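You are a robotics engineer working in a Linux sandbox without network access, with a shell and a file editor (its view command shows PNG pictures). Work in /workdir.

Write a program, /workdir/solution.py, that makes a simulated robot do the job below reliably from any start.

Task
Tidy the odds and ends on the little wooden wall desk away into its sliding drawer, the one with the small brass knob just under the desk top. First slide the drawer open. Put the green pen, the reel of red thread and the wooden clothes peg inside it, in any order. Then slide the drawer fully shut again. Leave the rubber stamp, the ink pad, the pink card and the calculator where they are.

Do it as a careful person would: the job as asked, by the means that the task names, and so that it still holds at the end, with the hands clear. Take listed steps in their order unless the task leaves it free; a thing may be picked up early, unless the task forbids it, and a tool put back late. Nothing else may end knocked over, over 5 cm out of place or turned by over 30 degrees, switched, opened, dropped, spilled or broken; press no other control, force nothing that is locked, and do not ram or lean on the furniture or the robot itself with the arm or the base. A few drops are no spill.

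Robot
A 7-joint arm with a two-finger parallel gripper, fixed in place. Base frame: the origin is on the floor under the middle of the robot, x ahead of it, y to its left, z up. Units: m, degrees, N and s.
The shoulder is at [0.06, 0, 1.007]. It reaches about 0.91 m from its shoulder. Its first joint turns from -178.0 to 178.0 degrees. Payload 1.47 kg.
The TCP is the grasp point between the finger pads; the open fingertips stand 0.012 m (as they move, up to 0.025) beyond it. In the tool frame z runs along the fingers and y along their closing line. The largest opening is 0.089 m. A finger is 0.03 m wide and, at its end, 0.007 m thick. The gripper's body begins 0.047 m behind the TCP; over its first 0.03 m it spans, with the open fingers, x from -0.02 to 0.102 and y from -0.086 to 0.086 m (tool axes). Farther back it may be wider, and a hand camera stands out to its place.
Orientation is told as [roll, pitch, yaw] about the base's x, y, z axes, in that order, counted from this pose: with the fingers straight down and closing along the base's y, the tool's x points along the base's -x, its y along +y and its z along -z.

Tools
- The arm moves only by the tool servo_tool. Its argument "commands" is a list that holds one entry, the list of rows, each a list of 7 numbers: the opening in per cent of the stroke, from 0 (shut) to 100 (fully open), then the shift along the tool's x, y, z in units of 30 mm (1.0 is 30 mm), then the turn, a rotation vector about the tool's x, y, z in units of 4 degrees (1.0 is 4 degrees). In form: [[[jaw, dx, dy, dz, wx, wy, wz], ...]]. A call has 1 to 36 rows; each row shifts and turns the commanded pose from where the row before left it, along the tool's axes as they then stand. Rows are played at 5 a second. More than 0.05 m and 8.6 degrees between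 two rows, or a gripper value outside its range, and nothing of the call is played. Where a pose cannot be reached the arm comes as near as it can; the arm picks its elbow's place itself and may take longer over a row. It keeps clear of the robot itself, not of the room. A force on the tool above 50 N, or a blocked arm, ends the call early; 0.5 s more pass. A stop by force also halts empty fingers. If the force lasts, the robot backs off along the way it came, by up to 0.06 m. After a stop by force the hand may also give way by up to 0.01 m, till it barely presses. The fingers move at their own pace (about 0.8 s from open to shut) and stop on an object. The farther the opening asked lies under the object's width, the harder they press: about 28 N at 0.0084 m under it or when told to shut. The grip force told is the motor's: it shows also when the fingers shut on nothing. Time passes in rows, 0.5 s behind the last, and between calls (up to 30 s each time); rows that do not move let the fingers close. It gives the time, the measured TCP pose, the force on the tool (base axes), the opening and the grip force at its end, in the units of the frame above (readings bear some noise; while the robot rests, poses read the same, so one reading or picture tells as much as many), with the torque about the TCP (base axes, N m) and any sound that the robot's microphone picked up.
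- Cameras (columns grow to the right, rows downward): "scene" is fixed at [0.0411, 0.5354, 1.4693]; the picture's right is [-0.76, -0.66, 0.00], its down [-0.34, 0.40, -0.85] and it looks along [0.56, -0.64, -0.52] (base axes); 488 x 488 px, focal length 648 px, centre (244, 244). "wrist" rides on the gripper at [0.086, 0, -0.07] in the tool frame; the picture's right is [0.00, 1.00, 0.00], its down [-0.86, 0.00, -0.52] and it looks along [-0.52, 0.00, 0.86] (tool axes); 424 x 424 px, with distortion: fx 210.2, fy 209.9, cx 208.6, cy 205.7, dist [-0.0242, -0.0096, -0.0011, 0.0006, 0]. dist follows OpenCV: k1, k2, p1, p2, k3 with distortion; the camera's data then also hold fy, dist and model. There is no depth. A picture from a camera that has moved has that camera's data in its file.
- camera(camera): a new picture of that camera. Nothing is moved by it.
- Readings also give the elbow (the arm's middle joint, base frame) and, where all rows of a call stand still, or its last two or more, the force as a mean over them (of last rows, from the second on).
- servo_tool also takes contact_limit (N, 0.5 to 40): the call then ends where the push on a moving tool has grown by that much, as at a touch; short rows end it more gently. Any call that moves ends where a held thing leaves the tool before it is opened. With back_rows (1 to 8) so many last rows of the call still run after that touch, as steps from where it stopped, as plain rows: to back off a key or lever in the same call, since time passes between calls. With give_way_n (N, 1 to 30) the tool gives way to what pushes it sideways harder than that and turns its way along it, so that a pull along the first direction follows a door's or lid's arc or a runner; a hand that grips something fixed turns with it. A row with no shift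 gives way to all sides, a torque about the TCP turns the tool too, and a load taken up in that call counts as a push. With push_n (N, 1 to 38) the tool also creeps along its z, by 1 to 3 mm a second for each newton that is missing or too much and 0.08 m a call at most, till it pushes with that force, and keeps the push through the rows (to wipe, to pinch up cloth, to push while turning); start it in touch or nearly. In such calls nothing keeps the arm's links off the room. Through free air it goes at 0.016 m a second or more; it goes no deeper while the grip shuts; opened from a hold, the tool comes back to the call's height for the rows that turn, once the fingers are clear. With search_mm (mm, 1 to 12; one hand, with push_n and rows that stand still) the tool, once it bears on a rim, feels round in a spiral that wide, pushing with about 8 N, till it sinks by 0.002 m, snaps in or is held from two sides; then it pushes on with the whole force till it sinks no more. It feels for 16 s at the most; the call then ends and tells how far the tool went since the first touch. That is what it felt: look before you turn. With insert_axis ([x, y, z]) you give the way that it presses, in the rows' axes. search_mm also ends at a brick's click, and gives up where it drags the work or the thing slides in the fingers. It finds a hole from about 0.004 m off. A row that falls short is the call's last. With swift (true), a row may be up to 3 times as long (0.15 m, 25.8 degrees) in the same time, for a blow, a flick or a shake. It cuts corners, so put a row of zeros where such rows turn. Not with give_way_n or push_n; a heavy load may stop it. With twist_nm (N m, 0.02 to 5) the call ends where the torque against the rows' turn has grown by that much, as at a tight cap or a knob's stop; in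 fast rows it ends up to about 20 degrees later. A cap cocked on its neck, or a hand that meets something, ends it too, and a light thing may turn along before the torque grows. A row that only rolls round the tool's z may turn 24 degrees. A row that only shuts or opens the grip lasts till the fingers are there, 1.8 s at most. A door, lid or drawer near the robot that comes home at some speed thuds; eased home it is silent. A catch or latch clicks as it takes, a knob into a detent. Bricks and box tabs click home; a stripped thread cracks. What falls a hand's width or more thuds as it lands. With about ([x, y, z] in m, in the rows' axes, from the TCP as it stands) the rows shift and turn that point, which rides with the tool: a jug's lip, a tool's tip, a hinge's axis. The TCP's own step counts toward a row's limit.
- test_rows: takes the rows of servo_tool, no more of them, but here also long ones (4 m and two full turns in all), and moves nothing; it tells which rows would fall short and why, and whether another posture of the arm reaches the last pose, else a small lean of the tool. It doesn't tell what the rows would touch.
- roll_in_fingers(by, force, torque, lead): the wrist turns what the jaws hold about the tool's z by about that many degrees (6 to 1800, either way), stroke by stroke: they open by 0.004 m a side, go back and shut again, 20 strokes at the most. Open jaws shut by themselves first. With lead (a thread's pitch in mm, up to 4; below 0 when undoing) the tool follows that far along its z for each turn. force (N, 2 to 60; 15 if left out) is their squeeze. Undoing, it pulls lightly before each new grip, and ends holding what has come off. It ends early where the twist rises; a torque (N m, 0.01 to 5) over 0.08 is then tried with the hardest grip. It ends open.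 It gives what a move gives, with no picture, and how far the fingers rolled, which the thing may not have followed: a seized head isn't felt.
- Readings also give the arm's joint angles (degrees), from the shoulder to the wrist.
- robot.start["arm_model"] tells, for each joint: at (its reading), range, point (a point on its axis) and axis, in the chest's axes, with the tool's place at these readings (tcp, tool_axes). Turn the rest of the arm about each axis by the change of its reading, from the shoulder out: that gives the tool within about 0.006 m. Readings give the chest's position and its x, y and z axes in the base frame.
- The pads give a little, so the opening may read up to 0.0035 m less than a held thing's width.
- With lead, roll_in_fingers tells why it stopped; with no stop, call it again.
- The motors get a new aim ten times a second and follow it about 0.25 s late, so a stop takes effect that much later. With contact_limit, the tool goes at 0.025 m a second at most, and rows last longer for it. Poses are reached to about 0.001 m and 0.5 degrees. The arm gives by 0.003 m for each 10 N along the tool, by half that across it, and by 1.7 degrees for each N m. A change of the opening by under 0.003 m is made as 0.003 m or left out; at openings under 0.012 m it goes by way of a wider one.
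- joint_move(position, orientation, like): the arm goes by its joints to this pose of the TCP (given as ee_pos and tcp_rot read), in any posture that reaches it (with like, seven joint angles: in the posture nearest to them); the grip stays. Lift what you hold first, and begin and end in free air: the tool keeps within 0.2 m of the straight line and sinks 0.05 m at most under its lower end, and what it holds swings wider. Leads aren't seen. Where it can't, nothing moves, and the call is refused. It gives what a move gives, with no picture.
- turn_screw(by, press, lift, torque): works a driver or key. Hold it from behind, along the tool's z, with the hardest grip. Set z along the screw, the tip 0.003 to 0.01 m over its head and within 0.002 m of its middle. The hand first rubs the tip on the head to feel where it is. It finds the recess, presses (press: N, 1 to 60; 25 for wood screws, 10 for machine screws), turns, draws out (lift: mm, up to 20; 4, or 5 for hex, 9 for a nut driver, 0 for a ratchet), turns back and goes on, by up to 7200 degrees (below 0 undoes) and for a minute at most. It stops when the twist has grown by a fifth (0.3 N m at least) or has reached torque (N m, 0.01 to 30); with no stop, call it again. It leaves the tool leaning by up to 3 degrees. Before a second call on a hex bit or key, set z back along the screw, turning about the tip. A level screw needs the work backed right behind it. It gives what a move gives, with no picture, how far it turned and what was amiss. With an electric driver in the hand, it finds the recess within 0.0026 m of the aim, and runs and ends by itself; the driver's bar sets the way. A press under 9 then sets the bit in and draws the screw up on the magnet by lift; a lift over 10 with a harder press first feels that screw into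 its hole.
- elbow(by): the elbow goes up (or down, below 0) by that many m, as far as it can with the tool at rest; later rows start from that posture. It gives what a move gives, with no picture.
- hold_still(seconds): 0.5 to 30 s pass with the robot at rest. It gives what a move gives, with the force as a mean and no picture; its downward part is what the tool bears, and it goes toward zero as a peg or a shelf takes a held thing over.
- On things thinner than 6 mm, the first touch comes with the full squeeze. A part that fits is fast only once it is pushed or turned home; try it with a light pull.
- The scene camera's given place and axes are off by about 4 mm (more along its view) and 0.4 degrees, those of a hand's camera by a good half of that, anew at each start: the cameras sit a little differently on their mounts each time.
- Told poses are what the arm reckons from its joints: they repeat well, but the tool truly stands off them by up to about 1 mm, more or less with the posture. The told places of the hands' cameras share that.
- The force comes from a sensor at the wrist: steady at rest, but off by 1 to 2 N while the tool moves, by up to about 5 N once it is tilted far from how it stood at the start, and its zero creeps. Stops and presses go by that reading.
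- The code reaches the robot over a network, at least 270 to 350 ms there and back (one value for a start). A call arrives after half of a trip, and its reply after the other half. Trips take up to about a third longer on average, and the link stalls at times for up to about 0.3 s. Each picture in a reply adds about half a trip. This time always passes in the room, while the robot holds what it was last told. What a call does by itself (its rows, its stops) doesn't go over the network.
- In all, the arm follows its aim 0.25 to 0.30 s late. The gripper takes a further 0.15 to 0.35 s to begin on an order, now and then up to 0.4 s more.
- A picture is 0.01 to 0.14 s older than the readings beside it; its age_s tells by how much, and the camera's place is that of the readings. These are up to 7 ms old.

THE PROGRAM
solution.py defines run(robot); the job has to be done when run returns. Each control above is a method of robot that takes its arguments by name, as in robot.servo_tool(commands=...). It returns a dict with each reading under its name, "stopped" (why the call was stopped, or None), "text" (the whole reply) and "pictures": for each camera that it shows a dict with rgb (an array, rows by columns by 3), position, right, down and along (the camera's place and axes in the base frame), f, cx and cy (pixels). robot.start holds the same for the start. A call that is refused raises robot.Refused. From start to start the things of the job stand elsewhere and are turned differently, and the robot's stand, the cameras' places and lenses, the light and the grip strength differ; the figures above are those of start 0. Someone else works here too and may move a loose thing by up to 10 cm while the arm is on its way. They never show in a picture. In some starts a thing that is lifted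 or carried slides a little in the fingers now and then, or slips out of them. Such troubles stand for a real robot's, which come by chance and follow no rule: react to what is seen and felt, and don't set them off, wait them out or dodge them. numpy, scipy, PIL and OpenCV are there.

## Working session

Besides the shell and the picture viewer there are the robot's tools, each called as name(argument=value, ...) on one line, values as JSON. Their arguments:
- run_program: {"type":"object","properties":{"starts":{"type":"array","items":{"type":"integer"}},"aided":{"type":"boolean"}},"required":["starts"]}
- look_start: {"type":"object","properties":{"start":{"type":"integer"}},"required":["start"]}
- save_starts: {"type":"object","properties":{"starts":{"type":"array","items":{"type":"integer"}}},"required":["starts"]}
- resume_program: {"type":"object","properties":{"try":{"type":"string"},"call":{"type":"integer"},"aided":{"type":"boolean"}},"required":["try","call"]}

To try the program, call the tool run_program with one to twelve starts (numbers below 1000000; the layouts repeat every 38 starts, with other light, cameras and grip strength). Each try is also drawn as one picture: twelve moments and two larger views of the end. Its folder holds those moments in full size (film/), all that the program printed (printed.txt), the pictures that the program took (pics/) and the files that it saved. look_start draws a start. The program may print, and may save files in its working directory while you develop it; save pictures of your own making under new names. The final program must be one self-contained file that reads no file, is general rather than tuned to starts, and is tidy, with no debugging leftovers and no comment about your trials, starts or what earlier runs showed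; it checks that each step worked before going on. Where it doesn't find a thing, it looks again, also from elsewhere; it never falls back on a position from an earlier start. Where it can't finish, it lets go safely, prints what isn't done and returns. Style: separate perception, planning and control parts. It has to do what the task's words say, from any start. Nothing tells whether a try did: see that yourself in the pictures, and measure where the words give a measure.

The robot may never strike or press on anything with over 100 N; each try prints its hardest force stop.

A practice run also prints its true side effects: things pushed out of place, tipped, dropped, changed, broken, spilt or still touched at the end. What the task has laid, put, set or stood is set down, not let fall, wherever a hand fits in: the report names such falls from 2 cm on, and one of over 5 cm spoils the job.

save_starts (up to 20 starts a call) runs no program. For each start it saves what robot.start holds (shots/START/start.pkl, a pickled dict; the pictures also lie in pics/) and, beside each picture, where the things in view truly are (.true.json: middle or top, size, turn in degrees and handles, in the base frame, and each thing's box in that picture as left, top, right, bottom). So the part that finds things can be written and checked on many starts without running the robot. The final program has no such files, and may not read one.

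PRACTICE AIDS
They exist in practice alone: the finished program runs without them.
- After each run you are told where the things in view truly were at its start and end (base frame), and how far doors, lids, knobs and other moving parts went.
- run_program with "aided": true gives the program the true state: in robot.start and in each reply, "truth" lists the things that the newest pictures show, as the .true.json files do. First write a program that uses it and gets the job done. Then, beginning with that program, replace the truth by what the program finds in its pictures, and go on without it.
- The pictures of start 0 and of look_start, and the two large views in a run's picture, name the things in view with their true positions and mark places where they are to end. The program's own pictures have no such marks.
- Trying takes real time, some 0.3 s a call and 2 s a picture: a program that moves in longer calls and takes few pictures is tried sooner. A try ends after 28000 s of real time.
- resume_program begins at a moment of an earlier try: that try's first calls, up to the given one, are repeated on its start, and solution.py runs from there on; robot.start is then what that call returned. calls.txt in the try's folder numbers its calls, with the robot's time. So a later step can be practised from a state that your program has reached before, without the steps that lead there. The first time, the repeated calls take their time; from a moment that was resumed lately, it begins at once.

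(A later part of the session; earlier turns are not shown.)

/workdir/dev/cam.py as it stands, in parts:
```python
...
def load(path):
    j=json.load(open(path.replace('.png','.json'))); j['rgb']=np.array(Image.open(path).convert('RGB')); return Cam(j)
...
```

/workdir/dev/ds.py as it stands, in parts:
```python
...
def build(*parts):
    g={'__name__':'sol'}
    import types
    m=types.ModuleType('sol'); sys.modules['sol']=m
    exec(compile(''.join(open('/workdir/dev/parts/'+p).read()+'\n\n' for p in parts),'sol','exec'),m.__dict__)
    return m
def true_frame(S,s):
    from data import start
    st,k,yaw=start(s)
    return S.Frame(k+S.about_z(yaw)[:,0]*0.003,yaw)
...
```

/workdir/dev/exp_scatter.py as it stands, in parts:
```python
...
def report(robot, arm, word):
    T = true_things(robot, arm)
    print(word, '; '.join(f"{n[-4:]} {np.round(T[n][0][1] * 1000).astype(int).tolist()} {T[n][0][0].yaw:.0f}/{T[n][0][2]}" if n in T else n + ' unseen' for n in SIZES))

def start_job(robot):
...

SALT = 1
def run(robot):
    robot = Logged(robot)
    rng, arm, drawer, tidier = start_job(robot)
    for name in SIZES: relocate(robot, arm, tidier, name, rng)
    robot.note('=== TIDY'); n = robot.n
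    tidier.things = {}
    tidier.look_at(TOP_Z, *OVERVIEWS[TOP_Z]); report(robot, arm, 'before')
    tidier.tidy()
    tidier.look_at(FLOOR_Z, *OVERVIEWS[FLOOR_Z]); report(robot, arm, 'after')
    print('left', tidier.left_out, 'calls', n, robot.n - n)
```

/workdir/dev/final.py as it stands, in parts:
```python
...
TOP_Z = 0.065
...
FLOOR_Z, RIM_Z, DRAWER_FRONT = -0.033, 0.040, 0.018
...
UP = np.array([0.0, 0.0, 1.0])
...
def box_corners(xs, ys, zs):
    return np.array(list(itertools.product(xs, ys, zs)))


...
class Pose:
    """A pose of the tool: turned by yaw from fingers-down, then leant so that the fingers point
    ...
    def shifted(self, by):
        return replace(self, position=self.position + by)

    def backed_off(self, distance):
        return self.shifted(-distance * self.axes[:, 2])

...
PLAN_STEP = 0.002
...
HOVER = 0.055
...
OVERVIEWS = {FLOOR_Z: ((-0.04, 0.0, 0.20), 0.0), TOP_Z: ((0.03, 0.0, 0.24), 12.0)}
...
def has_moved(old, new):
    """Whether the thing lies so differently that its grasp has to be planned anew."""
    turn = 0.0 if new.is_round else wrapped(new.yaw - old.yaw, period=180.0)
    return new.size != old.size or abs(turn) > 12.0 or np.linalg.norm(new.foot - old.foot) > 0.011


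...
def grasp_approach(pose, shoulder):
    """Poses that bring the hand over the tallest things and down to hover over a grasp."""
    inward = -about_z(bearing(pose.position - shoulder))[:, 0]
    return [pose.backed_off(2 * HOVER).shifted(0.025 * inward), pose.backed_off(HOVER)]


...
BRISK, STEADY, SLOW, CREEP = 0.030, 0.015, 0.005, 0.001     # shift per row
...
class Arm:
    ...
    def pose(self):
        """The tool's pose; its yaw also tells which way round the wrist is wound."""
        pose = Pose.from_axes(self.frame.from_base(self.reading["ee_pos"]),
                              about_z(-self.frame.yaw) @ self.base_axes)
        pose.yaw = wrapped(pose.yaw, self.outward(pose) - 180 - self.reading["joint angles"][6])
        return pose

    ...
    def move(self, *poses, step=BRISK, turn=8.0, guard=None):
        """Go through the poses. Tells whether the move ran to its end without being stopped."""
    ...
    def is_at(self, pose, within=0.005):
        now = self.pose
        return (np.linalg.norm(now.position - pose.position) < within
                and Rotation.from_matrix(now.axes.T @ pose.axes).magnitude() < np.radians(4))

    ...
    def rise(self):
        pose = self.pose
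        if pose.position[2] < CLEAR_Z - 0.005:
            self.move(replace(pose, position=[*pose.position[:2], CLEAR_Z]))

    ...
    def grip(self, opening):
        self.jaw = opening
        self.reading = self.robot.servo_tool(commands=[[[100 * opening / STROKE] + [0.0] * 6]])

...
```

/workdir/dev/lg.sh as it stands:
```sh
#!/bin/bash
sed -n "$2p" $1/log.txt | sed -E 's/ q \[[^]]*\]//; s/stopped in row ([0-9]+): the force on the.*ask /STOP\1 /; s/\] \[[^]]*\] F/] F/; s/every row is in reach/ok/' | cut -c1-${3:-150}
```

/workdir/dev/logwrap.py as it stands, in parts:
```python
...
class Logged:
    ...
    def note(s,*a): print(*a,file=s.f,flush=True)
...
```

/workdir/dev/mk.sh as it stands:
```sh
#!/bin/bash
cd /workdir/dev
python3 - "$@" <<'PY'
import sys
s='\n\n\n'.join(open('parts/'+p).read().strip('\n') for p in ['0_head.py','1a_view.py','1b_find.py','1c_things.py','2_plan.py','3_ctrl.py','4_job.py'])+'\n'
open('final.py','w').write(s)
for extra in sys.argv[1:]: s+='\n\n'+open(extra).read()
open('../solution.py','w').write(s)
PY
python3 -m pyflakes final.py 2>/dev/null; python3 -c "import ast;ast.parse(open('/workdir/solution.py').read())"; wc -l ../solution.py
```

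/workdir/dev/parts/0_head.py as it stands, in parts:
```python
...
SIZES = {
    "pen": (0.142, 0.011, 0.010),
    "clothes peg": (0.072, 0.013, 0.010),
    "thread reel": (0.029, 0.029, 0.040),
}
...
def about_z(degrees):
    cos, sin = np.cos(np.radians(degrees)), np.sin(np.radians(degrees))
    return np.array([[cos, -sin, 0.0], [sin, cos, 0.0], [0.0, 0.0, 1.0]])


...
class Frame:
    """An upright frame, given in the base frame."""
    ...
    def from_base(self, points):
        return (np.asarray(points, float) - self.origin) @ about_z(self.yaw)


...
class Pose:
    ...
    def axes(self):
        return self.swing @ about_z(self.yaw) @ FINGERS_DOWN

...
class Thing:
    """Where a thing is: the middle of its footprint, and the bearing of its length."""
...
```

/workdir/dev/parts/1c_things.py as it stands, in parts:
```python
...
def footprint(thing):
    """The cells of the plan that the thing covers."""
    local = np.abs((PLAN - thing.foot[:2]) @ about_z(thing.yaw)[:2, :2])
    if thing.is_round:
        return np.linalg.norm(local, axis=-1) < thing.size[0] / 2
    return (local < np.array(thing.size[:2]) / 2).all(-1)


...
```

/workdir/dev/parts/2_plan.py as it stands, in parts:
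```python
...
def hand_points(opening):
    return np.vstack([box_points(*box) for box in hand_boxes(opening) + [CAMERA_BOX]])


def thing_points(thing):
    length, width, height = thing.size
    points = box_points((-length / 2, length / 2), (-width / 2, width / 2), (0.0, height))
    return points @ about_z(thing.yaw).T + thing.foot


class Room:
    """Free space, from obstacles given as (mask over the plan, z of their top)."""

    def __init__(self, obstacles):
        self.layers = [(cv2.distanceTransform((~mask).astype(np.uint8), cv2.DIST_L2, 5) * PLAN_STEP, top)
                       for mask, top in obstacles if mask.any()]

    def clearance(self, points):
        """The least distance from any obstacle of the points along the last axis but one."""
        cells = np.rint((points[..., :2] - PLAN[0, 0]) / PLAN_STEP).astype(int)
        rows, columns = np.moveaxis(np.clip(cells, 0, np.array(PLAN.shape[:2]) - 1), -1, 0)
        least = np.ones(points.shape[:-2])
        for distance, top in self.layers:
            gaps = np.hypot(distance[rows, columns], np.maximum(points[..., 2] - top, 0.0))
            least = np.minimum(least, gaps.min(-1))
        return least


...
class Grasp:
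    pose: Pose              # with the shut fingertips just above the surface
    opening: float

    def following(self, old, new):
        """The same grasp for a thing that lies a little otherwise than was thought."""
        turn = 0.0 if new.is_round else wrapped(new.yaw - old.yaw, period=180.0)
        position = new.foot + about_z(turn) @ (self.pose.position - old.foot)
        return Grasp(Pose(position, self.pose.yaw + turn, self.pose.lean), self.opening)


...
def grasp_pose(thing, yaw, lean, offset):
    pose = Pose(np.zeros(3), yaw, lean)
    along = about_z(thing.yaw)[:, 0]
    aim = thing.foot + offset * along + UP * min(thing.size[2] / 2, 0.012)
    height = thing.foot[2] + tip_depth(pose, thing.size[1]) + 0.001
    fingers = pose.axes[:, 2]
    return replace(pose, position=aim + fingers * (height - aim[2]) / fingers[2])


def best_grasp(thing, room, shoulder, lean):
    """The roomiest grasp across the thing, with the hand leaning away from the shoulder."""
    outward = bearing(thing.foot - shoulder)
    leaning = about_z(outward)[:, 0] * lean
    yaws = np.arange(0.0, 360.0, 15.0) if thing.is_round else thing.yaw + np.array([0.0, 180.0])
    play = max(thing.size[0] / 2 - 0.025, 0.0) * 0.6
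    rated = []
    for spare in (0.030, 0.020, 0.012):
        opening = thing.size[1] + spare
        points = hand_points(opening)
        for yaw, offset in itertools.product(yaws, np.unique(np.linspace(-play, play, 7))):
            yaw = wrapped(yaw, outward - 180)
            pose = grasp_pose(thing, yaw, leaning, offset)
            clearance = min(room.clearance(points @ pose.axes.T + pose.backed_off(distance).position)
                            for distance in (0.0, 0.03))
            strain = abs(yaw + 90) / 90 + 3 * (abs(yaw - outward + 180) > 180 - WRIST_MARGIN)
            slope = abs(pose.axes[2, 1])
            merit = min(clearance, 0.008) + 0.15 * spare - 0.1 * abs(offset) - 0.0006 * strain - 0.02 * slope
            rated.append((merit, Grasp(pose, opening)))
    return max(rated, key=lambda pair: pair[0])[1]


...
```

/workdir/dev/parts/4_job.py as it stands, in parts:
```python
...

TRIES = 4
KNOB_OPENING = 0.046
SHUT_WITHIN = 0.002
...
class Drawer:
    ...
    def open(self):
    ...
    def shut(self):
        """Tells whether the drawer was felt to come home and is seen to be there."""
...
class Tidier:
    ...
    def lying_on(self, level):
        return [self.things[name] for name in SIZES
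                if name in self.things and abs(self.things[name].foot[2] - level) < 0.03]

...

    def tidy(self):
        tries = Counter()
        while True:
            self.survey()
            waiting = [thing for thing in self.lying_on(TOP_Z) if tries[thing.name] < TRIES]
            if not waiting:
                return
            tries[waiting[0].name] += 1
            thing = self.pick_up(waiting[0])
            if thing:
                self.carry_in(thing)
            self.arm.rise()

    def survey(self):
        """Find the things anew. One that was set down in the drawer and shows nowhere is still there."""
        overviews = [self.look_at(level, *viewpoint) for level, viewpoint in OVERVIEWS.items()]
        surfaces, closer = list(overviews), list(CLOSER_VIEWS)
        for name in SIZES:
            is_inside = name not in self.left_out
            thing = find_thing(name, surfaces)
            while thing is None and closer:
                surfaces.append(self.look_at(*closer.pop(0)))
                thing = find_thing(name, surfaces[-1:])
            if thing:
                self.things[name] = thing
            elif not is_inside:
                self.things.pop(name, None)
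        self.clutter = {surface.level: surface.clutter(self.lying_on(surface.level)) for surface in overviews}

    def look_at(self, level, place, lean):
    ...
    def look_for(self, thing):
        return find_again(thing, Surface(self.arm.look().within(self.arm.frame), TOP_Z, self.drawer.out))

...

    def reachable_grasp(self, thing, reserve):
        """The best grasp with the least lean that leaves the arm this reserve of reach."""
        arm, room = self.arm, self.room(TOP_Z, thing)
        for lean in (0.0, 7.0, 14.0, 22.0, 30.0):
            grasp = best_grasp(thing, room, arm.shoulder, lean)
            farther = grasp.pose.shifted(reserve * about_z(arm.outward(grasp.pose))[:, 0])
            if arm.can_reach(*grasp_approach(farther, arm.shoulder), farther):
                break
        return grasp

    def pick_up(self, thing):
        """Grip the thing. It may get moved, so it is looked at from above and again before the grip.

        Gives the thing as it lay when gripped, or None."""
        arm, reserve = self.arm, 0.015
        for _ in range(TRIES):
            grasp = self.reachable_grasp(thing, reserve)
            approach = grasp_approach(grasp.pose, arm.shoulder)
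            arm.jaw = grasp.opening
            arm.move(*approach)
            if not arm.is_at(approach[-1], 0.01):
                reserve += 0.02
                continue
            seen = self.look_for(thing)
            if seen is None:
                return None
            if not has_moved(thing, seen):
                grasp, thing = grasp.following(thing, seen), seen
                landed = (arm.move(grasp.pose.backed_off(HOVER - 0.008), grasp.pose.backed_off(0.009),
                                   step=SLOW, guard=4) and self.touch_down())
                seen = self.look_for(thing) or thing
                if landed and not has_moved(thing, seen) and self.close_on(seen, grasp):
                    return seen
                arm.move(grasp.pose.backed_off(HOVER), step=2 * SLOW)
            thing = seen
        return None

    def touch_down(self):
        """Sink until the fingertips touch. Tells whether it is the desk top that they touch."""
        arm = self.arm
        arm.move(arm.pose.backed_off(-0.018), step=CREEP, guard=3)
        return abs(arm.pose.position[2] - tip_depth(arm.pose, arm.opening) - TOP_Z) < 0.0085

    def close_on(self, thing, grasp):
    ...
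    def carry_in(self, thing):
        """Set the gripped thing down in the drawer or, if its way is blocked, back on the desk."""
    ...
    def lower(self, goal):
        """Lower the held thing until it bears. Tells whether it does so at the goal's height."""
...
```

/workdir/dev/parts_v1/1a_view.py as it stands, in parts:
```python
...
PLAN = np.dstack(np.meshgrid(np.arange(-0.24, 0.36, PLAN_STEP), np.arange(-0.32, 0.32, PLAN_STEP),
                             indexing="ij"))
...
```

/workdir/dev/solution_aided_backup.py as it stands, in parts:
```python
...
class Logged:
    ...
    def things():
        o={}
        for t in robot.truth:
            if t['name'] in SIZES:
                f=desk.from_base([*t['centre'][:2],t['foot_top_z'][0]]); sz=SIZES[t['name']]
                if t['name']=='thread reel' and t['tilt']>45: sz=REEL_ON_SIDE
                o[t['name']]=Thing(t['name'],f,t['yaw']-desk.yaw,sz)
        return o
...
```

View /tmp/a.png

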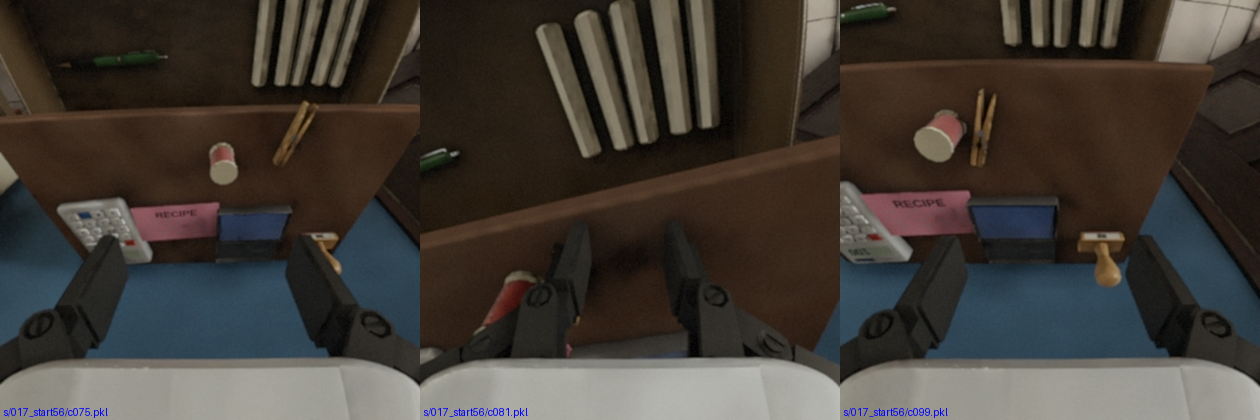

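```bash
cd /workdir/dev; cat > mc.py <<'E'
import sys,pickle,numpy as np,ds
from collections import Counter
S=ds.build('0_head.py','1a_view.py','1b_find.py','1c_things.py','2_plan.py')
F=ds.true_frame(S,56%38) if False else S.Frame(np.array([0.607,0.171,0.795]),0.0)
d=pickle.load(open('/workdir/runs/017_start56/c075.pkl','rb'))
fixed=[]
for t in d['truth']:
    if t['name'] in('index card','ink pad','calculator','rubber stamp'):
        c=F.from_base(t['centre']); sz=t['size']
        fixed.append(S.Thing(t['name'],np.array([c[0],c[1],S.TOP_Z]),t['yaw'],(sz[0],sz[1],max(sz[2],0.009))))
        print(fixed[-1])
home={'pen':(0.063,-0.10,90),'thread reel':(0.063,0.02,0),'clothes peg':(0.063,0.10,0)}
rng=np.random.default_rng(0)
sh=np.array([-0.55,-0.17,0.21])
def room(ts): return S.Room([(S.footprint(t),t.foot[2]+t.size[2]) for t in ts]+[(S.PLAN[...,0]>S.TOP_BACK,1.0)])
def clear(t,r):
    g=S.best_grasp(t,r,sh,0.0)
    return r.clearance(S.hand_points(g.opening)@g.pose.axes.T+g.pose.position)
for name in home:
    res=Counter()
    others=[S.Thing(n,np.array([*home[n][:2],S.TOP_Z]),home[n][2],S.SIZES[n]) for n in home if n!=name]
    rall,rfix=room(others+fixed),room(fixed)
    n=0
    while n<300:
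        dv=S.about_z(rng.uniform(0,360))[:,0]*rng.uniform(0.04,0.10)
        t=S.Thing(name,np.array([*home[name][:2],S.TOP_Z])+dv,home[name][2]+rng.uniform(-30,30),S.SIZES[name])
        b=S.thing_points(t)
        if b[:,0].min()<S.TOP_FRONT or np.abs(b[:,1]).max()>S.TOP_HALF_WIDTH or rall.clearance(b)<0.003: continue
        n+=1
        a,f=clear(t,rall),clear(t,rfix)
        res['all<2']+=a<0.002; res['all<4']+=a<0.004; res['fix<2']+=f<0.002; res['fix<4']+=f<0.004
    print(name,dict(res))
E
python3 mc.py; grep -l . ../runs/*/printed.txt | wc -l
```

```text
Thing(name='index card', foot=array([ 0.178, -0.046,  0.065]), yaw=90.0, size=(0.127, 0.076, 0.009))
Thing(name='ink pad', foot=array([0.223, 0.069, 0.065]), yaw=-90.0, size=(0.11, 0.144, 0.016))
Thing(name='calculator', foot=array([ 0.203, -0.161,  0.065]), yaw=-84.0, size=(0.1, 0.145, 0.02))
Thing(name='rubber stamp', foot=array([0.233, 0.189, 0.065]), yaw=-90.0, size=(0.062, 0.032, 0.078))
pen {'all<2': np.int64(29), 'all<4': np.int64(29), 'fix<2': np.int64(29), 'fix<4': np.int64(29)}
thread reel {'all<2': np.int64(0), 'all<4': np.int64(2), 'fix<2': np.int64(0), 'fix<4': np.int64(2)}
clothes peg {'all<2': np.int64(38), 'all<4': np.int64(39), 'fix<2': np.int64(1), 'fix<4': np.int64(1)}
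64
```

```bash
cd /workdir/dev; cp -r parts parts_v2; python3 - <<'E'
import re
p='parts/2_plan.py'; s=open(p).read()
s=s.replace('''        self.layers = [(cv2.distanceTransform((~mask).astype(np.uint8), cv2.DIST_L2, 5) * PLAN_STEP, top)
                       for mask, top in obstacles if mask.any()]

    def clearance(self, points):
        """The least distance from any obstacle of the points along the last axis but one."""
''','''        self.layers = [(depth_in(~mask) - depth_in(mask), top) for mask, top in obstacles if mask.any()]

    def clearance(self, points):
        """The least distance from any obstacle (below zero: within one) of the points along the
        last axis but one."""
''')
s=s.replace('''            gaps = np.hypot(distance[rows, columns], np.maximum(points[..., 2] - top, 0.0))
''','''            beside, above = distance[rows, columns], points[..., 2] - top
            gaps = np.where((beside > 0) & (above > 0), np.hypot(beside, above), np.maximum(beside, above))
''')
s=s.replace('''class Room:
''','''def depth_in(mask):
    """How far each cell of the plan lies inside the mask."""
    return cv2.distanceTransform(mask.astype(np.uint8), cv2.DIST_L2, 5) * PLAN_STEP


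class Room:
''')
s=s.replace('''    opening: float

    def following''','''    opening: float
    clearance: float

    @property
    def is_tight(self):
        return self.clearance < 0.004

    def following''')
s=s.replace("return Grasp(Pose(position, self.pose.yaw + turn, self.pose.lean), self.opening)","return replace(self, pose=Pose(position, self.pose.yaw + turn, self.pose.lean))")
s=s.replace('''    along = about_z(thing.yaw)[:, 0]
    aim = thing.foot + offset * along + UP * min(thing.size[2] / 2, 0.012)
''','''    aim = thing.foot + about_z(thing.yaw) @ offset + UP * min(thing.size[2] / 2, 0.012)
''')
s=s.replace('''    play = max(thing.size[0] / 2 - 0.025, 0.0) * 0.6
''','''    play = max(thing.size[0] / 2 - 0.025, 0.0)
    offsets = box_corners(np.unique(np.linspace(-play, play, 9)), (0.0, -0.003, 0.003), [0.0])
''')
s=s.replace("itertools.product(yaws, np.unique(np.linspace(-play, play, 7)))","itertools.product(yaws, offsets)")
s=s.replace('''            merit = min(clearance, 0.008) + 0.15 * spare - 0.1 * abs(offset) - 0.0006 * strain - 0.02 * slope
            rated.append((merit, Grasp(pose, opening)))''','''            merit = (min(clearance, 0.008) + 0.15 * spare - np.abs(offset) @ [0.1, 0.6, 0.0]
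                     - 0.0006 * strain - 0.02 * slope)
            rated.append((merit, Grasp(pose, opening, clearance)))''')
open(p,'w').write(s)
E
time python3 mc.py
```

```text
Thing(name='index card', foot=array([ 0.178, -0.046,  0.065]), yaw=90.0, size=(0.127, 0.076, 0.009))
Thing(name='ink pad', foot=array([0.223, 0.069, 0.065]), yaw=-90.0, size=(0.11, 0.144, 0.016))
Thing(name='calculator', foot=array([ 0.203, -0.161,  0.065]), yaw=-84.0, size=(0.1, 0.145, 0.02))
Thing(name='rubber stamp', foot=array([0.233, 0.189, 0.065]), yaw=-90.0, size=(0.062, 0.032, 0.078))
pen {'all<2': np.int64(10), 'all<4': np.int64(14), 'fix<2': np.int64(10), 'fix<4': np.int64(14)}
thread reel {'all<2': np.int64(0), 'all<4': np.int64(2), 'fix<2': np.int64(0), 'fix<4': np.int64(2)}
clothes peg {'all<2': np.int64(35), 'all<4': np.int64(38), 'fix<2': np.int64(0), 'fix<4': np.int64(1)}
real	3m49.582s
user	3m48.730s
sys	0m0.125s
```

```bash
cd /workdir/dev; diff parts_v2/2_plan.py parts/2_plan.py; diff parts_v2/4_job.py parts/4_job.py; ls ../runs | tail -5
```

```text
85a86,90
> def depth_in(mask):
>     """How far each cell of the plan lies inside the mask."""
>     return cv2.distanceTransform(mask.astype(np.uint8), cv2.DIST_L2, 5) * PLAN_STEP
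> 
> 
90,91c95
<         self.layers = [(cv2.distanceTransform((~mask).astype(np.uint8), cv2.DIST_L2, 5) * PLAN_STEP, top)
<                        for mask, top in obstacles if mask.any()]
---
>         self.layers = [(depth_in(~mask) - depth_in(mask), top) for mask, top in obstacles if mask.any()]
94c98,99
<         """The least distance from any obstacle of the points along the last axis but one."""
---
>         """The least distance from any obstacle (below zero: within one) of the points along the
>         last axis but one."""
99c104,105
<             gaps = np.hypot(distance[rows, columns], np.maximum(points[..., 2] - top, 0.0))
---
>             beside, above = distance[rows, columns], points[..., 2] - top
>             gaps = np.where((beside > 0) & (above > 0), np.hypot(beside, above), np.maximum(beside, above))
118a125,129
>     clearance: float
> 
>     @property
>     def is_tight(self):
>         return self.clearance < 0.004
124c135
<         return Grasp(Pose(position, self.pose.yaw + turn, self.pose.lean), self.opening)
---
>         return replace(self, pose=Pose(position, self.pose.yaw + turn, self.pose.lean))
146,147c157
<     along = about_z(thing.yaw)[:, 0]
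<     aim = thing.foot + offset * along + UP * min(thing.size[2] / 2, 0.012)
---
>     aim = thing.foot + about_z(thing.yaw) @ offset + UP * min(thing.size[2] / 2, 0.012)
158c168,169
<     play = max(thing.size[0] / 2 - 0.025, 0.0) * 0.6
---
>     play = max(thing.size[0] / 2 - 0.025, 0.0)
>     offsets = box_corners(np.unique(np.linspace(-play, play, 9)), (0.0, -0.003, 0.003), [0.0])
163c174
<         for yaw, offset in itertools.product(yaws, np.unique(np.linspace(-play, play, 7))):
---
>         for yaw, offset in itertools.product(yaws, offsets):
170,171c181,183
<             merit = min(clearance, 0.008) + 0.15 * spare - 0.1 * abs(offset) - 0.0006 * strain - 0.02 * slope
<             rated.append((merit, Grasp(pose, opening)))
---
>             merit = (min(clearance, 0.008) + 0.15 * spare - np.abs(offset) @ [0.1, 0.6, 0.0]
>                      - 0.0006 * strain - 0.02 * slope)
>             rated.append((merit, Grasp(pose, opening, clearance)))
017_start40
017_start41
017_start44
017_start52
017_start56
```

```bash
cd /workdir/dev; python3 - <<'E'
p='parts/4_job.py'; s=open(p).read()
old=s[s.index("    def tidy(self):"):s.index("    def survey(self):")]
new='''    def tidy(self):
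        """Put the things away. One that is hemmed in, or that failed, waits for the others."""
        tries = Counter()
        while True:
            self.survey()
            waiting = [thing for thing in self.lying_on(TOP_Z) if tries[thing.name] < TRIES]
            if not waiting:
                return
            chosen = min(waiting, key=lambda thing: tries[thing.name] + 2 * self.is_hemmed_in(thing))
            tries[chosen.name] += 1
            gripped = self.pick_up(chosen)
            if gripped:
                self.carry_in(gripped)
            self.arm.rise()

'''
s=s.replace(old,new)
s=s.replace('''    def reachable_grasp(self, thing, reserve):''','''    def is_hemmed_in(self, thing):
        return best_grasp(thing, self.room(TOP_Z, thing), self.arm.shoulder, 0.0).is_tight

    def reachable_grasp(self, thing, reserve):''')
s=s.replace('''        arm, reserve = self.arm, 0.015
        for _ in range(TRIES):
            grasp = self.reachable_grasp(thing, reserve)
''','''        arm, reserve, surveyed = self.arm, 0.015, thing
        for _ in range(TRIES):
            grasp = self.reachable_grasp(thing, reserve)
            if grasp.is_tight and has_moved(surveyed, thing):
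                return None
''')
open(p,'w').write(s)
E
sed -n '/def pick_up/,/def touch_down/p' parts/4_job.py
```

```text
    def pick_up(self, thing):
        """Grip the thing. It may get moved, so it is looked at from above and again before the grip.

        Gives the thing as it lay when gripped, or None."""
        arm, reserve, surveyed = self.arm, 0.015, thing
        for _ in range(TRIES):
            grasp = self.reachable_grasp(thing, reserve)
            if grasp.is_tight and has_moved(surveyed, thing):
                return None
            approach = grasp_approach(grasp.pose, arm.shoulder)
            arm.jaw = grasp.opening
            arm.move(*approach)
            if not arm.is_at(approach[-1], 0.01):
                reserve += 0.02
                continue
            seen = self.look_for(thing)
            if seen is None:
                return None
            if not has_moved(thing, seen):
                grasp, thing = grasp.following(thing, seen), seen
                landed = (arm.move(grasp.pose.backed_off(HOVER - 0.008), grasp.pose.backed_off(0.009),
                                   step=SLOW, guard=4) and self.touch_down())
                seen = self.look_for(thing) or thing
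                if landed and not has_moved(thing, seen) and self.close_on(seen, grasp):
                    return seen
                arm.move(grasp.pose.backed_off(HOVER), step=2 * SLOW)
            thing = seen
        return None

    def touch_down(self):
```

```bash
cd /workdir/dev; python3 - <<'E'
p='parts/4_job.py'; s=open(p).read()
old=s[s.index("    def pick_up(self, thing):"):s.index("    def touch_down(self):")]
new='''    def pick_up(self, surveyed):
        """Hover over the thing, follow it if it has been moved meanwhile, and grip it.

        Gives the thing as it lay when gripped, or None."""
        arm, reserve, thing = self.arm, 0.015, surveyed
        for _ in range(APPROACHES):
            grasp = self.reachable_grasp(thing, reserve)
            if grasp.is_tight and has_moved(surveyed, thing):
                break
            approach = grasp_approach(grasp.pose, arm.shoulder)
            arm.jaw = grasp.opening
            arm.move(*approach)
            if not arm.is_at(approach[-1], 0.01):
                reserve += 0.02
                continue
            seen = self.look_for(thing)
            if seen is None:
                break
            if not has_moved(thing, seen):
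                return self.descend_on(seen, grasp.following(thing, seen))
            thing = seen
        return None

    def descend_on(self, thing, grasp):
        """Land the fingertips on either side of the thing, look whether it is still there, and grip."""
        arm, pose = self.arm, grasp.pose
        landed = (arm.move(pose.backed_off(HOVER - 0.008), pose.backed_off(0.009), step=SLOW, guard=4)
                  and self.touch_down())
        seen = self.look_for(thing) or thing
        if landed and not has_moved(thing, seen) and self.close_on(seen, grasp):
            return seen
        arm.move(pose.backed_off(HOVER), step=2 * SLOW)
        return None

'''
s=s.replace(old,new)
s=s.replace("TRIES = 4\n","TRIES = 7                   # for each thing\nAPPROACHES = 4              # within each try\n")
open(p,'w').write(s)
E
./mk.sh logwrap.py exp_drop.py
```

```text
1341 ../solution.py
```

run_program(starts=[56,43], aided=true)

```text
start 56: the program ran to its end; ended at 343 s after 164 calls; force stops 0; side effects: reel red was dropped, not set down; thread reel was let fall 12 cm into its place; picture: runs/018_start56/film.png
truly, at the start (base frame, m): order desk drawer middle [0.723, 0.17, 0.782], slid to 0.0 (shut 0.0, open 0.203); pen middle [0.67, 0.07, 0.865], turned -80.0 degrees; thread reel middle [0.67, 0.19, 0.88], turned 0.0 degrees; clothes peg middle [0.67, 0.27, 0.865], turned 0.0 degrees
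truly, at the end (base frame, m): order desk drawer middle [0.723, 0.17, 0.782], slid to 0.0 (shut 0.0, open 0.203); index card middle [0.785, 0.125, 0.867], turned 90.0 degrees; ink pad middle [0.83, 0.24, 0.868], turned -90.0 degrees; calculator middle [0.81, 0.01, 0.87], turned -84.0 degrees; rubber stamp middle [0.84, 0.36, 0.899], turned -90.0 degrees
truly, parts that move: order desk drawer slides from 0 (shut) to 203 (open) mm: 0 at the start, 0 to 186.4 on the way, 0 at the end
dropped pen pen [50, -99, 73] -78/0;  peg [65, 99, 73] -0/0; reel [64, 19, 88] -0/0
dropped  peg pen [50, -99, 73] -78/0;  peg [41, 99, 73] -8/0; reel [64, 19, 88] -0/0
dropped reel pen [50, -99, 73] -78/0;  peg [41, 99, 73] -8/0; reel [-9, -9, -10] -0/0
after pen [-88, -109, -25] -90/0;  peg [-76, 6, -25] -90/0; reel [-9, -9, -10] -0/0
left [] shut True

start 43: the program ran to its end; ended at 375 s after 184 calls; force stops 0; side effects: none; picture: runs/018_start43/film.png
truly, at the start (base frame, m): order desk drawer middle [0.773, 0.07, 0.782], slid to 0.0 (shut 0.0, open 0.203); pen middle [0.72, -0.03, 0.865], turned -80.0 degrees; thread reel middle [0.72, 0.09, 0.88], turned 0.0 degrees; clothes peg middle [0.72, 0.17, 0.865], turned 0.0 degrees
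truly, at the end (base frame, m): order desk drawer middle [0.773, 0.07, 0.782], slid to 0.0 (shut 0.0, open 0.203); index card middle [0.835, 0.025, 0.867], turned 90.0 degrees; ink pad middle [0.88, 0.14, 0.868], turned -90.0 degrees; calculator middle [0.86, -0.09, 0.87], turned -84.0 degrees; rubber stamp middle [0.89, 0.26, 0.899], turned -90.0 degrees
truly, parts that move: order desk drawer slides from 0 (shut) to 203 (open) mm: 0 at the start, 0 to 189 on the way, 0 at the end
dropped pen pen [58, -100, 72] -80/18;  peg [65, 100, 72] -0/0; reel [64, 20, 87] -0/0
dropped  peg pen [58, -100, 72] -80/18;  peg [45, 101, 72] 14/0; reel [64, 20, 87] -0/0
dropped reel pen [58, -100, 72] -80/18;  peg [45, 101, 72] 14/0; reel [48, 50, 82] -2/90
after pen [-89, -107, -26] -90/18;  peg [-56, -16, -26] 90/0; reel [-91, 52, -17] -37/90
left [] shut True
```

```bash
cd /workdir/dev; python3 - <<'E'
s=open('exp_scatter.py').read()
s=s[:s.index("SALT = 1")]+'''SALT = 1
def run(robot):
    robot = Logged(robot)
    rng, arm, drawer, tidier = start_job(robot)
    tidier.survey()
    reel, peg, pen = (tidier.things[n] for n in ('thread reel', 'clothes peg', 'pen'))
    reel = tidier.pick_up(reel); hold = arm.pose
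    side = rng.choice([-1, 1])
    f = peg.foot + [rng.uniform(-0.012, 0.012), side * (0.021 + rng.uniform(0.005, 0.012)), 0]
    R = about_z(-90 - hold.yaw)
    goal = Pose(f + R @ (hold.position - reel.foot), -90, R @ hold.lean)
    arm.move(hold.shifted(0.04 * UP), goal.shifted(0.04 * UP), step=STEADY)
    tidier.lower(goal); arm.grip(arm.opening + 0.01); arm.move(arm.pose.backed_off(0.05), step=SLOW); arm.rise()
    pen = tidier.pick_up(pen); hold = arm.pose
    a = rng.uniform(-15, 5); R = about_z(a)
    f = np.array([0.098, rng.uniform(-0.15, -0.09), TOP_Z])
    goal = Pose(f + R @ (hold.position - pen.foot), hold.yaw + a, R @ hold.lean)
    arm.move(hold.shifted(0.03 * UP), goal.shifted(0.03 * UP), step=STEADY)
    tidier.lower(goal); z = arm.pose
    arm.grip(0.02); arm.move(z.shifted(0.03 * UP), step=SLOW); arm.grip(0.0)
    arm.move(z.shifted([-0.022, 0, 0.03]), z.shifted([-0.022, 0, 0.002]), z.shifted([rng.uniform(0.003, 0.012), 0, 0.002]), step=2 * CREEP, guard=4)
    arm.move(z.shifted([-0.01, 0, 0.04]), step=SLOW); arm.rise()
    robot.note('=== TIDY'); n = robot.n
    tidier.things = {}
    tidier.look_at(TOP_Z, *OVERVIEWS[TOP_Z]); report(robot, arm, 'before')
    tidier.tidy()
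    tidier.look_at(FLOOR_Z, *OVERVIEWS[FLOOR_Z]); report(robot, arm, 'after')
    print('left', tidier.left_out, 'calls', n, robot.n - n, 'shut', drawer.shut())
'''
open('exp_hem.py','w').write(s)
E
./mk.sh logwrap.py exp_hem.py
```

```text
1344 ../solution.py
```

run_program(starts=[56,39,46,50], aided=true)

```text
start 56: the program crashed; ended at 124 s after 58 calls; force stops 0; side effects: none; picture: runs/019_start56/film.png
truly, at the start (base frame, m): order desk drawer middle [0.723, 0.17, 0.782], slid to 0.0 (shut 0.0, open 0.203); pen middle [0.67, 0.07, 0.865], turned -80.0 degrees; thread reel middle [0.67, 0.19, 0.88], turned 0.0 degrees; clothes peg middle [0.67, 0.27, 0.865], turned 0.0 degrees
truly, at the end (base frame, m): order desk drawer middle [0.537, 0.17, 0.782], slid to 0.1865 (shut 0.0, open 0.203); pen middle [0.661, 0.014, 0.865], turned -81.0 degrees; order desk drawer top [0.561, 0.17, 0.762], turned 0.0 degrees; thread reel middle [0.667, 0.242, 0.88], turned 0.0 degrees; clothes peg middle [0.67, 0.27, 0.865], turned 0.0 degrees; index card middle [0.785, 0.125, 0.867], turned 90.0 degrees; calculator middle [0.81, 0.01, 0.87], turned -84.0 degrees; ink pad middle [0.83, 0.24, 0.868], turned -90.0 degrees; white candle middle [0.571, 0.245, 0.771], turned 0.0 degrees; white candle middle [0.572, 0.274, 0.771], turned 2.0 degrees; white candle middle [0.572, 0.297, 0.771], turned 0.0 degrees; white candle middle [0.571, 0.326, 0.771], turned 0.0 degrees; white candle middle [0.573, 0.349, 0.771], turned 0.0 degrees; rubber stamp middle [0.84, 0.36, 0.899], turned -90.0 degrees
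truly, parts that move: order desk drawer slides from 0 (shut) to 203 (open) mm: 0 at the start, 0 to 186.5 on the way, 186.5 at the end
Traceback (most recent call last):
  File "solution.py", line 1333, in run
    goal = Pose(f + R @ (hold.position - pen.foot), hold.yaw + a, R @ hold.lean)
                                         ^^^^^^^^
AttributeError: 'NoneType' object has no attribute 'foot'

start 39: the program ran to its end; ended at 366 s after 174 calls; force stops 0; side effects: none; picture: runs/019_start39/film.png
truly, at the start (base frame, m): order desk drawer middle [0.723, 0.22, 0.782], slid to 0.0 (shut 0.0, open 0.203); pen middle [0.67, 0.12, 0.865], turned -80.0 degrees; thread reel middle [0.67, 0.24, 0.88], turned 0.0 degrees; clothes peg middle [0.67, 0.32, 0.865], turned 0.0 degrees
truly, at the end (base frame, m): order desk drawer middle [0.723, 0.22, 0.782], slid to -0.0 (shut 0.0, open 0.203); index card middle [0.785, 0.175, 0.867], turned 90.0 degrees; ink pad middle [0.83, 0.29, 0.868], turned -90.0 degrees; calculator middle [0.81, 0.06, 0.87], turned -84.0 degrees; rubber stamp middle [0.84, 0.41, 0.899], turned -90.0 degrees
truly, parts that move: order desk drawer slides from 0 (shut) to 203 (open) mm: 0 at the start, 0 to 186 on the way, -0 at the end
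before pen [119, -130, 71] -83/179;  peg [64, 100, 71] -0/0; reel [59, 129, 86] -0/0
after pen [-89, -104, -27] -90/162;  peg [-52, -15, -27] -90/0; reel [-77, 37, -12] 10/0
left [] calls 69 79 shut True

start 46: the program ran to its end; ended at 360 s after 165 calls; force stops 0; side effects: none; picture: runs/019_start46/film.png
truly, at the start (base frame, m): order desk drawer middle [0.773, 0.02, 0.782], slid to 0.0 (shut 0.0, open 0.203); pen middle [0.72, -0.08, 0.865], turned -80.0 degrees; thread reel middle [0.72, 0.04, 0.88], turned 0.0 degrees; clothes peg middle [0.72, 0.12, 0.865], turned 0.0 degrees
truly, at the end (base frame, m): order desk drawer middle [0.773, 0.02, 0.782], slid to 0.0 (shut 0.0, open 0.203); index card middle [0.835, -0.025, 0.867], turned 90.0 degrees; ink pad middle [0.88, 0.09, 0.868], turned -90.0 degrees; calculator middle [0.86, -0.14, 0.87], turned -84.0 degrees; rubber stamp middle [0.89, 0.21, 0.899], turned -90.0 degrees
truly, parts that move: order desk drawer slides from 0 (shut) to 203 (open) mm: 0 at the start, 0 to 187.8 on the way, 0 at the end
before pen [119, -133, 72] -79/179;  peg [93, 37, 72] -3/0; reel [71, 129, 87] -9/0
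after pen [-79, -107, -26] -89/179;  peg [-56, -3, -26] 91/0; reel [-91, 48, -11] -44/0
left [] calls 69 70 shut True

start 50: the program ran to its end; ended at 352 s after 164 calls; force stops 0; side effects: none; picture: runs/019_start50/film.png
truly, at the start (base frame, m): order desk drawer middle [0.773, 0.02, 0.782], slid to 0.0 (shut 0.0, open 0.203); pen middle [0.72, -0.08, 0.865], turned -80.0 degrees; thread reel middle [0.72, 0.04, 0.88], turned 0.0 degrees; clothes peg middle [0.72, 0.12, 0.865], turned 0.0 degrees
truly, at the end (base frame, m): order desk drawer middle [0.773, 0.02, 0.782], slid to 0.0 (shut 0.0, open 0.203); index card middle [0.835, -0.025, 0.867], turned 90.0 degrees; ink pad middle [0.88, 0.09, 0.868], turned -90.0 degrees; calculator middle [0.86, -0.14, 0.87], turned -84.0 degrees; rubber stamp middle [0.89, 0.21, 0.899], turned -90.0 degrees; ceiling fan regulator middle [0.909, 0.1, 1.25], turned to 0.0 degrees (shut 0.0, open 240.0)
truly, parts that move: order desk drawer slides from 0 (shut) to 203 (open) mm: 0 at the start, 0 to 186.5 on the way, 0 at the end; ceiling fan regulator turns from 0 (shut) to 240 (open) degrees: 0 at the start, 0 to 0 on the way, 0 at the end; wash room light switch turns from -7 (shut) to 7 (open) degrees: 7 at the start, 7 to 7 on the way, 7 at the end; work light switch turns from -7 (shut) to 7 (open) degrees: 7 at the start, 7 to 7 on the way, 7 at the end; sink light switch turns from -7 (shut) to 7 (open) degrees: -7 at the start, -7 to -7 on the way, -7 at the end
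before pen [116, -140, 74] -75/179;  peg [64, 100, 74] 0/0; reel [54, 130, 89] 0/0
after pen [-78, -103, -24] -89/179;  peg [-55, -9, -24] 90/0; reel [-83, 39, -9] 0/0
left [] calls 69 69 shut True
```

```bash
cd /workdir; tail -12 runs/019_start56/log.txt | cut -c1-130; echo; n=$(grep -n TIDY runs/019_start39/log.txt | cut -d: -f1); dev/lg.sh runs/019_start39 "$n,$((n+105))" 135
```

```text
49 <module>/run/grip 105.8 p [0.6666, 0.2453, 0.887] [0.1, -0.3, -90.0] F [0.3, 0.4, -0.1] M 0.08 o 0.038 g 0.0 q [44, 46, -36, 70
50 <module>/run/move 109.0 p [0.6664, 0.2454, 0.9368] [0.2, -0.2, -90.0] F [0.2, 0.3, 0.0] M 0.05 o 0.038 g 0.1 q [43, 44, -36, 65
51 run/rise/move 110.9 p [0.6669, 0.2449, 0.9523] [0.1, -0.3, -90.0] F [0.0, 0.0, 0.0] M 0.01 o 0.038 g 0.0 q [42, 44, -36, 62, 24
52 pick_up/reachable_grasp/can_reach test every row is in reach
53 run/pick_up/move 114.5 p [0.6709, 0.0685, 0.9382] [0.1, 0.2, -79.4] F [0.6, 0.4, 0.1] M 0.11 o 0.0407 g 0.1 q [34, 35, -39, 81,
54 pick_up/look_for/look camera wrist
      fit pen top [ 64. -96.] 280.0 0.01 margin 0.64
55 pick_up/descend_on/move 119.6 p [0.67, 0.0751, 0.8922] [0.1, 0.2, -79.4] F [-0.3, 0.5, 1.6] M 0.11 o 0.0412 g 0.4 q [34, 37, -3
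56 descend_on/touch_down/move 121.3 p [0.6702, 0.0751, 0.8922] [0.0, 0.1, -79.4] F [-0.1, 0.4, 0.9] M 0.11 o 0.0407 g 0.0 q [34, 3
57 descend_on/look_for/look camera wrist
      fit pen top [  54. -154.] 280.0 0.01 margin 0.19
58 pick_up/descend_on/move 124.3 p [0.6702, 0.0754, 0.9384] [0.0, -0.3, -79.9] F [0.3, 0.5, 0.0] M 0.09 o 0.0407 g 0.0 q [34, 35, 

=== TIDY
70 run/look_at/move 146.6 p [0.636, 0.2202, 1.0334] F [0.3, 0.2, -0.1] M 0.03 o 0.0889 g 0.1  
71 run/look_at/look camera wrist
72 survey/look_at/move 148.5 p [0.5659, 0.22, 0.9949] F [0.1, -0.1, 0.1] M 0.04 o 0.0889 g 0.1  
73 survey/look_at/look camera wrist
74 survey/look_at/move 150.4 p [0.6365, 0.2192, 1.0327] F [0.2, 0.0, -0.4] M 0.02 o 0.0889 g 0.0  
75 survey/look_at/look camera wrist
      fit pen top [ 116. -130.] 280.0 0.01 margin 0.61
      fit clothes peg top [ 64. 100.] 0.0 0.01 margin 0.38
      fit thread reel top [ 58. 130.] 0.0 0.04 margin 0.33
      fit thread reel top [ 56. 126.] 36.0 0.029 margin -0.07
76 pick_up/reachable_grasp/can_reach test ok
77 tidy/pick_up/move 159.1 p [0.7139, 0.1247, 0.9408] F [0.0, -0.2, 0.4] M 0.04 o 0.023 g 0.1  
78 pick_up/look_for/look camera wrist
      fit pen top [ 118. -132.] 280.0 0.01 margin 0.60
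79 pick_up/descend_on/move 163.0 p [0.715, 0.1214, 0.8921] F [0.4, -0.1, 0.1] M 0.07 o 0.023 g 0.0  
80 descend_on/touch_down/move 166.1 p [0.7152, 0.1212, 0.8856] F [-0.1, 0.0, 1.1] M 0.02 o 0.023 g 0.0 STOP11 
81 descend_on/look_for/look camera wrist
      fit pen top [ 118. -132.] 280.0 0.01 margin 0.38
82 close_on/shift/move 168.1 p [0.7155, 0.1211, 0.8865] F [0.2, -0.2, 0.0] M 0.04 o 0.023 g 0.1  
83 descend_on/close_on/grip 169.7 p [0.7158, 0.1212, 0.8882] F [0.0, -0.1, 2.7] M 0.02 o 0.0101 g 27.4  
84 carry_in/<genexpr>/can_reach test ok
85 tidy/carry_in/move 173.8 p [0.7144, 0.1208, 0.9125] F [0.1, 0.0, -0.2] M 0.01 o 0.0101 g 28.0  
86 tidy/carry_in/move 177.9 p [0.5174, 0.1488, 0.9146] F [0.0, -0.1, -0.3] M 0.02 o 0.0101 g 28.0  
87 carry_in/lower/move 183.4 p [0.5179, 0.1486, 0.8027] F [0.3, 0.0, 0.1] M 0.04 o 0.0101 g 27.5  
88 carry_in/lower/move 187.2 p [0.5187, 0.1488, 0.7903] F [-0.1, -0.1, 0.5] M 0.02 o 0.0101 g 27.5 STOP15 
89 carry_in/let_go/grip 188.9 p [0.5187, 0.1488, 0.7903] F [0.0, 0.0, 0.1] M 0.01 o 0.0226 g 0.0  
90 carry_in/let_go/move 190.9 p [0.518, 0.1486, 0.8409] F [0.0, 0.0, -0.2] M 0.0 o 0.0226 g 0.1  
91 tidy/rise/move 192.6 p [0.5172, 0.1489, 0.9532] F [0.7, -0.4, 0.4] M 0.12 o 0.0226 g 0.2  
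92 survey/look_at/move 195.8 p [0.5667, 0.22, 0.9942] F [0.1, -0.1, 0.1] M 0.02 o 0.0885 g 0.0  
93 survey/look_at/look camera wrist
94 survey/look_at/move 197.8 p [0.636, 0.22, 1.0338] F [0.4, 0.0, 0.2] M 0.07 o 0.0885 g 0.1  
95 survey/look_at/look camera wrist
      fit pen floor [ -92. -102.] 270.0 0.01 margin 0.61
      fit clothes peg top [ 64. 100.] 0.0 0.01 margin 0.37
      fit thread reel top [ 58. 130.] 0.0 0.04 margin 0.33
      fit thread reel top [ 56. 126.] 36.0 0.029 margin -0.07
96 pick_up/reachable_grasp/can_reach test would fall short: row 3, 4, 5 (row 3: the arm is stretched; short by 0.006 m and 4.0 degrees;
97 pick_up/reachable_grasp/can_reach test ok
98 tidy/pick_up/move 207.0 p [0.6566, 0.3452, 0.9417] F [0.0, 0.3, 0.2] M 0.03 o 0.0585 g 0.2  
99 pick_up/look_for/look camera wrist
      fit thread reel top [ 62. 126.] 0.0 0.04 margin -0.00
100 tidy/rise/move 209.0 p [0.6556, 0.3448, 0.9544] F [0.0, 0.0, 0.2] M 0.01 o 0.0585 g 0.0  
101 survey/look_at/move 212.4 p [0.5662, 0.2201, 0.9935] F [0.3, 0.0, 0.1] M 0.06 o 0.0885 g 0.1  
102 survey/look_at/look camera wrist
103 survey/look_at/move 214.4 p [0.6361, 0.2201, 1.0339] F [0.3, 0.1, -0.5] M 0.03 o 0.0885 g 0.0  
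104 survey/look_at/look camera wrist
      fit pen floor [ -92. -102.] 270.0 0.01 margin 0.62
      fit clothes peg top [ 64. 100.] 0.0 0.01 margin 0.39
      fit thread reel top [ 58. 128.] 0.0 0.04 margin 0.33
      fit thread reel top [ 54. 124.] 36.0 0.029 margin -0.08
105 pick_up/reachable_grasp/can_reach test would fall short: row 3, 4, 5 (row 3: the arm is stretched; short by 0.006 m and 4.0 degrees
106 pick_up/reachable_grasp/can_reach test ok
107 tidy/pick_up/move 223.5 p [0.6572, 0.3433, 0.9438] F [0.2, 0.2, 0.3] M 0.04 o 0.0585 g 0.1  
108 pick_up/look_for/look camera wrist
      fit thread reel top [ 60. 126.] 0.0 0.04 margin 0.02
109 pick_up/descend_on/move 226.8 p [0.663, 0.3441, 0.8955] F [0.1, -0.1, 0.3] M 0.01 o 0.0585 g 0.0  
110 descend_on/touch_down/move 230.5 p [0.6639, 0.3451, 0.8862] F [0.0, 0.0, 1.0] M 0.05 o 0.0589 g 0.6 STOP14 
111 descend_on/look_for/look camera wrist
      fit thread reel top [ 60. 126.] 0.0 0.04 margin 0.28
112 close_on/shift/move 232.0 p [0.6642, 0.345, 0.8895] F [0.1, -0.2, 0.0] M 0.04 o 0.0585 g 0.2  
113 descend_on/close_on/grip 233.9 p [0.664, 0.3451, 0.8899] F [0.0, -0.2, 2.2] M 0.06 o 0.0285 g 27.4  
114 carry_in/<genexpr>/can_reach test ok
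115 tidy/carry_in/move 238.3 p [0.6636, 0.3451, 0.9152] F [0.0, -0.2, -0.1] M 0.03 o 0.0285 g 27.2  
116 tidy/carry_in/move 242.4 p [0.5286, 0.2533, 0.9156] F [0.1, 0.0, 0.0] M 0.02 o 0.0285 g 27.9  
117 carry_in/lower/move 247.8 p [0.528, 0.2535, 0.804] F [0.2, -0.1, 0.4] M 0.04 o 0.0281 g 28.1  
118 carry_in/lower/move 251.7 p [0.5284, 0.2534, 0.7919] F [0.2, 0.1, 0.5] M 0.03 o 0.0281 g 27.7 STOP15 
119 carry_in/let_go/grip 253.1 p [0.5284, 0.2533, 0.7919] F [0.1, 0.1, 0.1] M 0.02 o 0.041 g 0.0  
120 carry_in/let_go/move 255.0 p [0.5229, 0.2508, 0.8416] F [0.4, 0.0, -0.1] M 0.05 o 0.041 g 0.0  
121 tidy/rise/move 256.6 p [0.523, 0.2512, 0.9541] F [0.2, -0.1, -0.3] M 0.03 o 0.041 g 0.1  
122 survey/look_at/move 260.1 p [0.5667, 0.2204, 0.9932] F [-0.2, 0.0, -0.1] M 0.03 o 0.0885 g 0.1  
123 survey/look_at/look camera wrist
124 survey/look_at/move 262.0 p [0.6354, 0.2203, 1.0338] F [-0.1, -0.1, -0.4] M 0.04 o 0.0885 g 0.1  
125 survey/look_at/look camera wrist
      fit pen floor [ -92. -102.] 270.0 0.01 margin 0.59
      fit clothes peg top [ 64. 100.] 0.0 0.01 margin 0.43
      fit thread reel floor [-78.  38.] 0.0 0.04 margin 0.33
126 pick_up/reachable_grasp/can_reach test would fall short: row 2 (row 2: the arm is stretched; short by 0.02 m and 0.0 degrees; anoth
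127 pick_up/reachable_grasp/can_reach test ok
128 tidy/pick_up/move 269.1 p [0.6615, 0.3155, 0.9416] F [0.2, -0.1, -0.1] M 0.04 o 0.0433 g 0.1  
129 pick_up/look_for/look camera wrist
      fit clothes peg top [ 66. 100.] 0.0 0.01 margin 0.42
130 pick_up/descend_on/move 272.7 p [0.6685, 0.3181, 0.8959] F [0.0, -0.1, 0.2] M 0.02 o 0.0433 g 0.0  
131 descend_on/touch_down/move 276.1 p [0.6699, 0.3187, 0.8866] F [0.1, -0.2, 1.0] M 0.04 o 0.0433 g 0.5 STOP13 
132 descend_on/look_for/look camera wrist
      fit clothes peg top [ 68. 100.] 0.0 0.01 margin 0.16
133 close_on/shift/move 277.9 p [0.6696, 0.3186, 0.8884] F [0.0, 0.2, 0.0] M 0.03 o 0.0433 g 0.1  
134 descend_on/close_on/grip 279.8 p [0.6694, 0.3189, 0.8881] F [0.3, -0.2, 0.4] M 0.06 o 0.0125 g 27.7  
135 carry_in/<genexpr>/can_reach test ok
136 tidy/carry_in/move 284.7 p [0.6695, 0.3186, 0.9063] F [0.3, 0.0, -0.1] M 0.05 o 0.0125 g 27.6  
137 tidy/carry_in/move 289.8 p [0.5527, 0.2047, 0.905] F [0.2, -0.1, -0.1] M 0.04 o 0.0125 g 27.7  
138 carry_in/lower/move 294.8 p [0.5535, 0.2041, 0.802] F [0.0, 0.1, -0.2] M 0.01 o 0.0125 g 27.8  
139 carry_in/lower/move 298.2 p [0.5525, 0.2039, 0.7914] F [0.1, -0.1, 0.3] M 0.03 o 0.0125 g 27.8 STOP13 
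140 carry_in/let_go/grip 299.7 p [0.5525, 0.2039, 0.7915] F [0.2, 0.1, 0.1] M 0.02 o 0.0254 g 0.1  
141 carry_in/let_go/move 301.6 p [0.5496, 0.21, 0.8412] F [0.2, 0.3, -0.1] M 0.05 o 0.0254 g 0.1  
142 tidy/rise/move 303.2 p [0.5497, 0.2101, 0.9545] F [-0.1, -0.1, -0.4] M 0.04 o 0.0254 g 0.1  
143 survey/look_at/move 306.7 p [0.5673, 0.2198, 0.9922] F [0.2, 0.0, 0.1] M 0.03 o 0.0889 g 0.0  
144 survey/look_at/look camera wrist
145 survey/look_at/move 308.6 p [0.6355, 0.2201, 1.0348] F [0.2, -0.1, -0.1] M 0.04 o 0.0889 g 0.0  
146 survey/look_at/look camera wrist
      fit pen floor [ -92. -102.] 270.0 0.01 margin 0.64
      fit clothes peg floor [-54. -16.] 90.0 0.01 margin 0.42
      fit thread reel floor [-78.  38.] 0.0 0.04 margin 0.33
147 run/look_at/move 314.1 p [0.5658, 0.2189, 0.9936] F [0.0, -0.3, 0.1] M 0.04 o 0.0889 g 0.1  
148 run/look_at/look camera wrist
149 run/shut/move 316.3 p [0.5363, 0.2207, 0.9544] F [0.3, 0.0, 0.2] M 0.04 o 0.0464 g 0.1  
```

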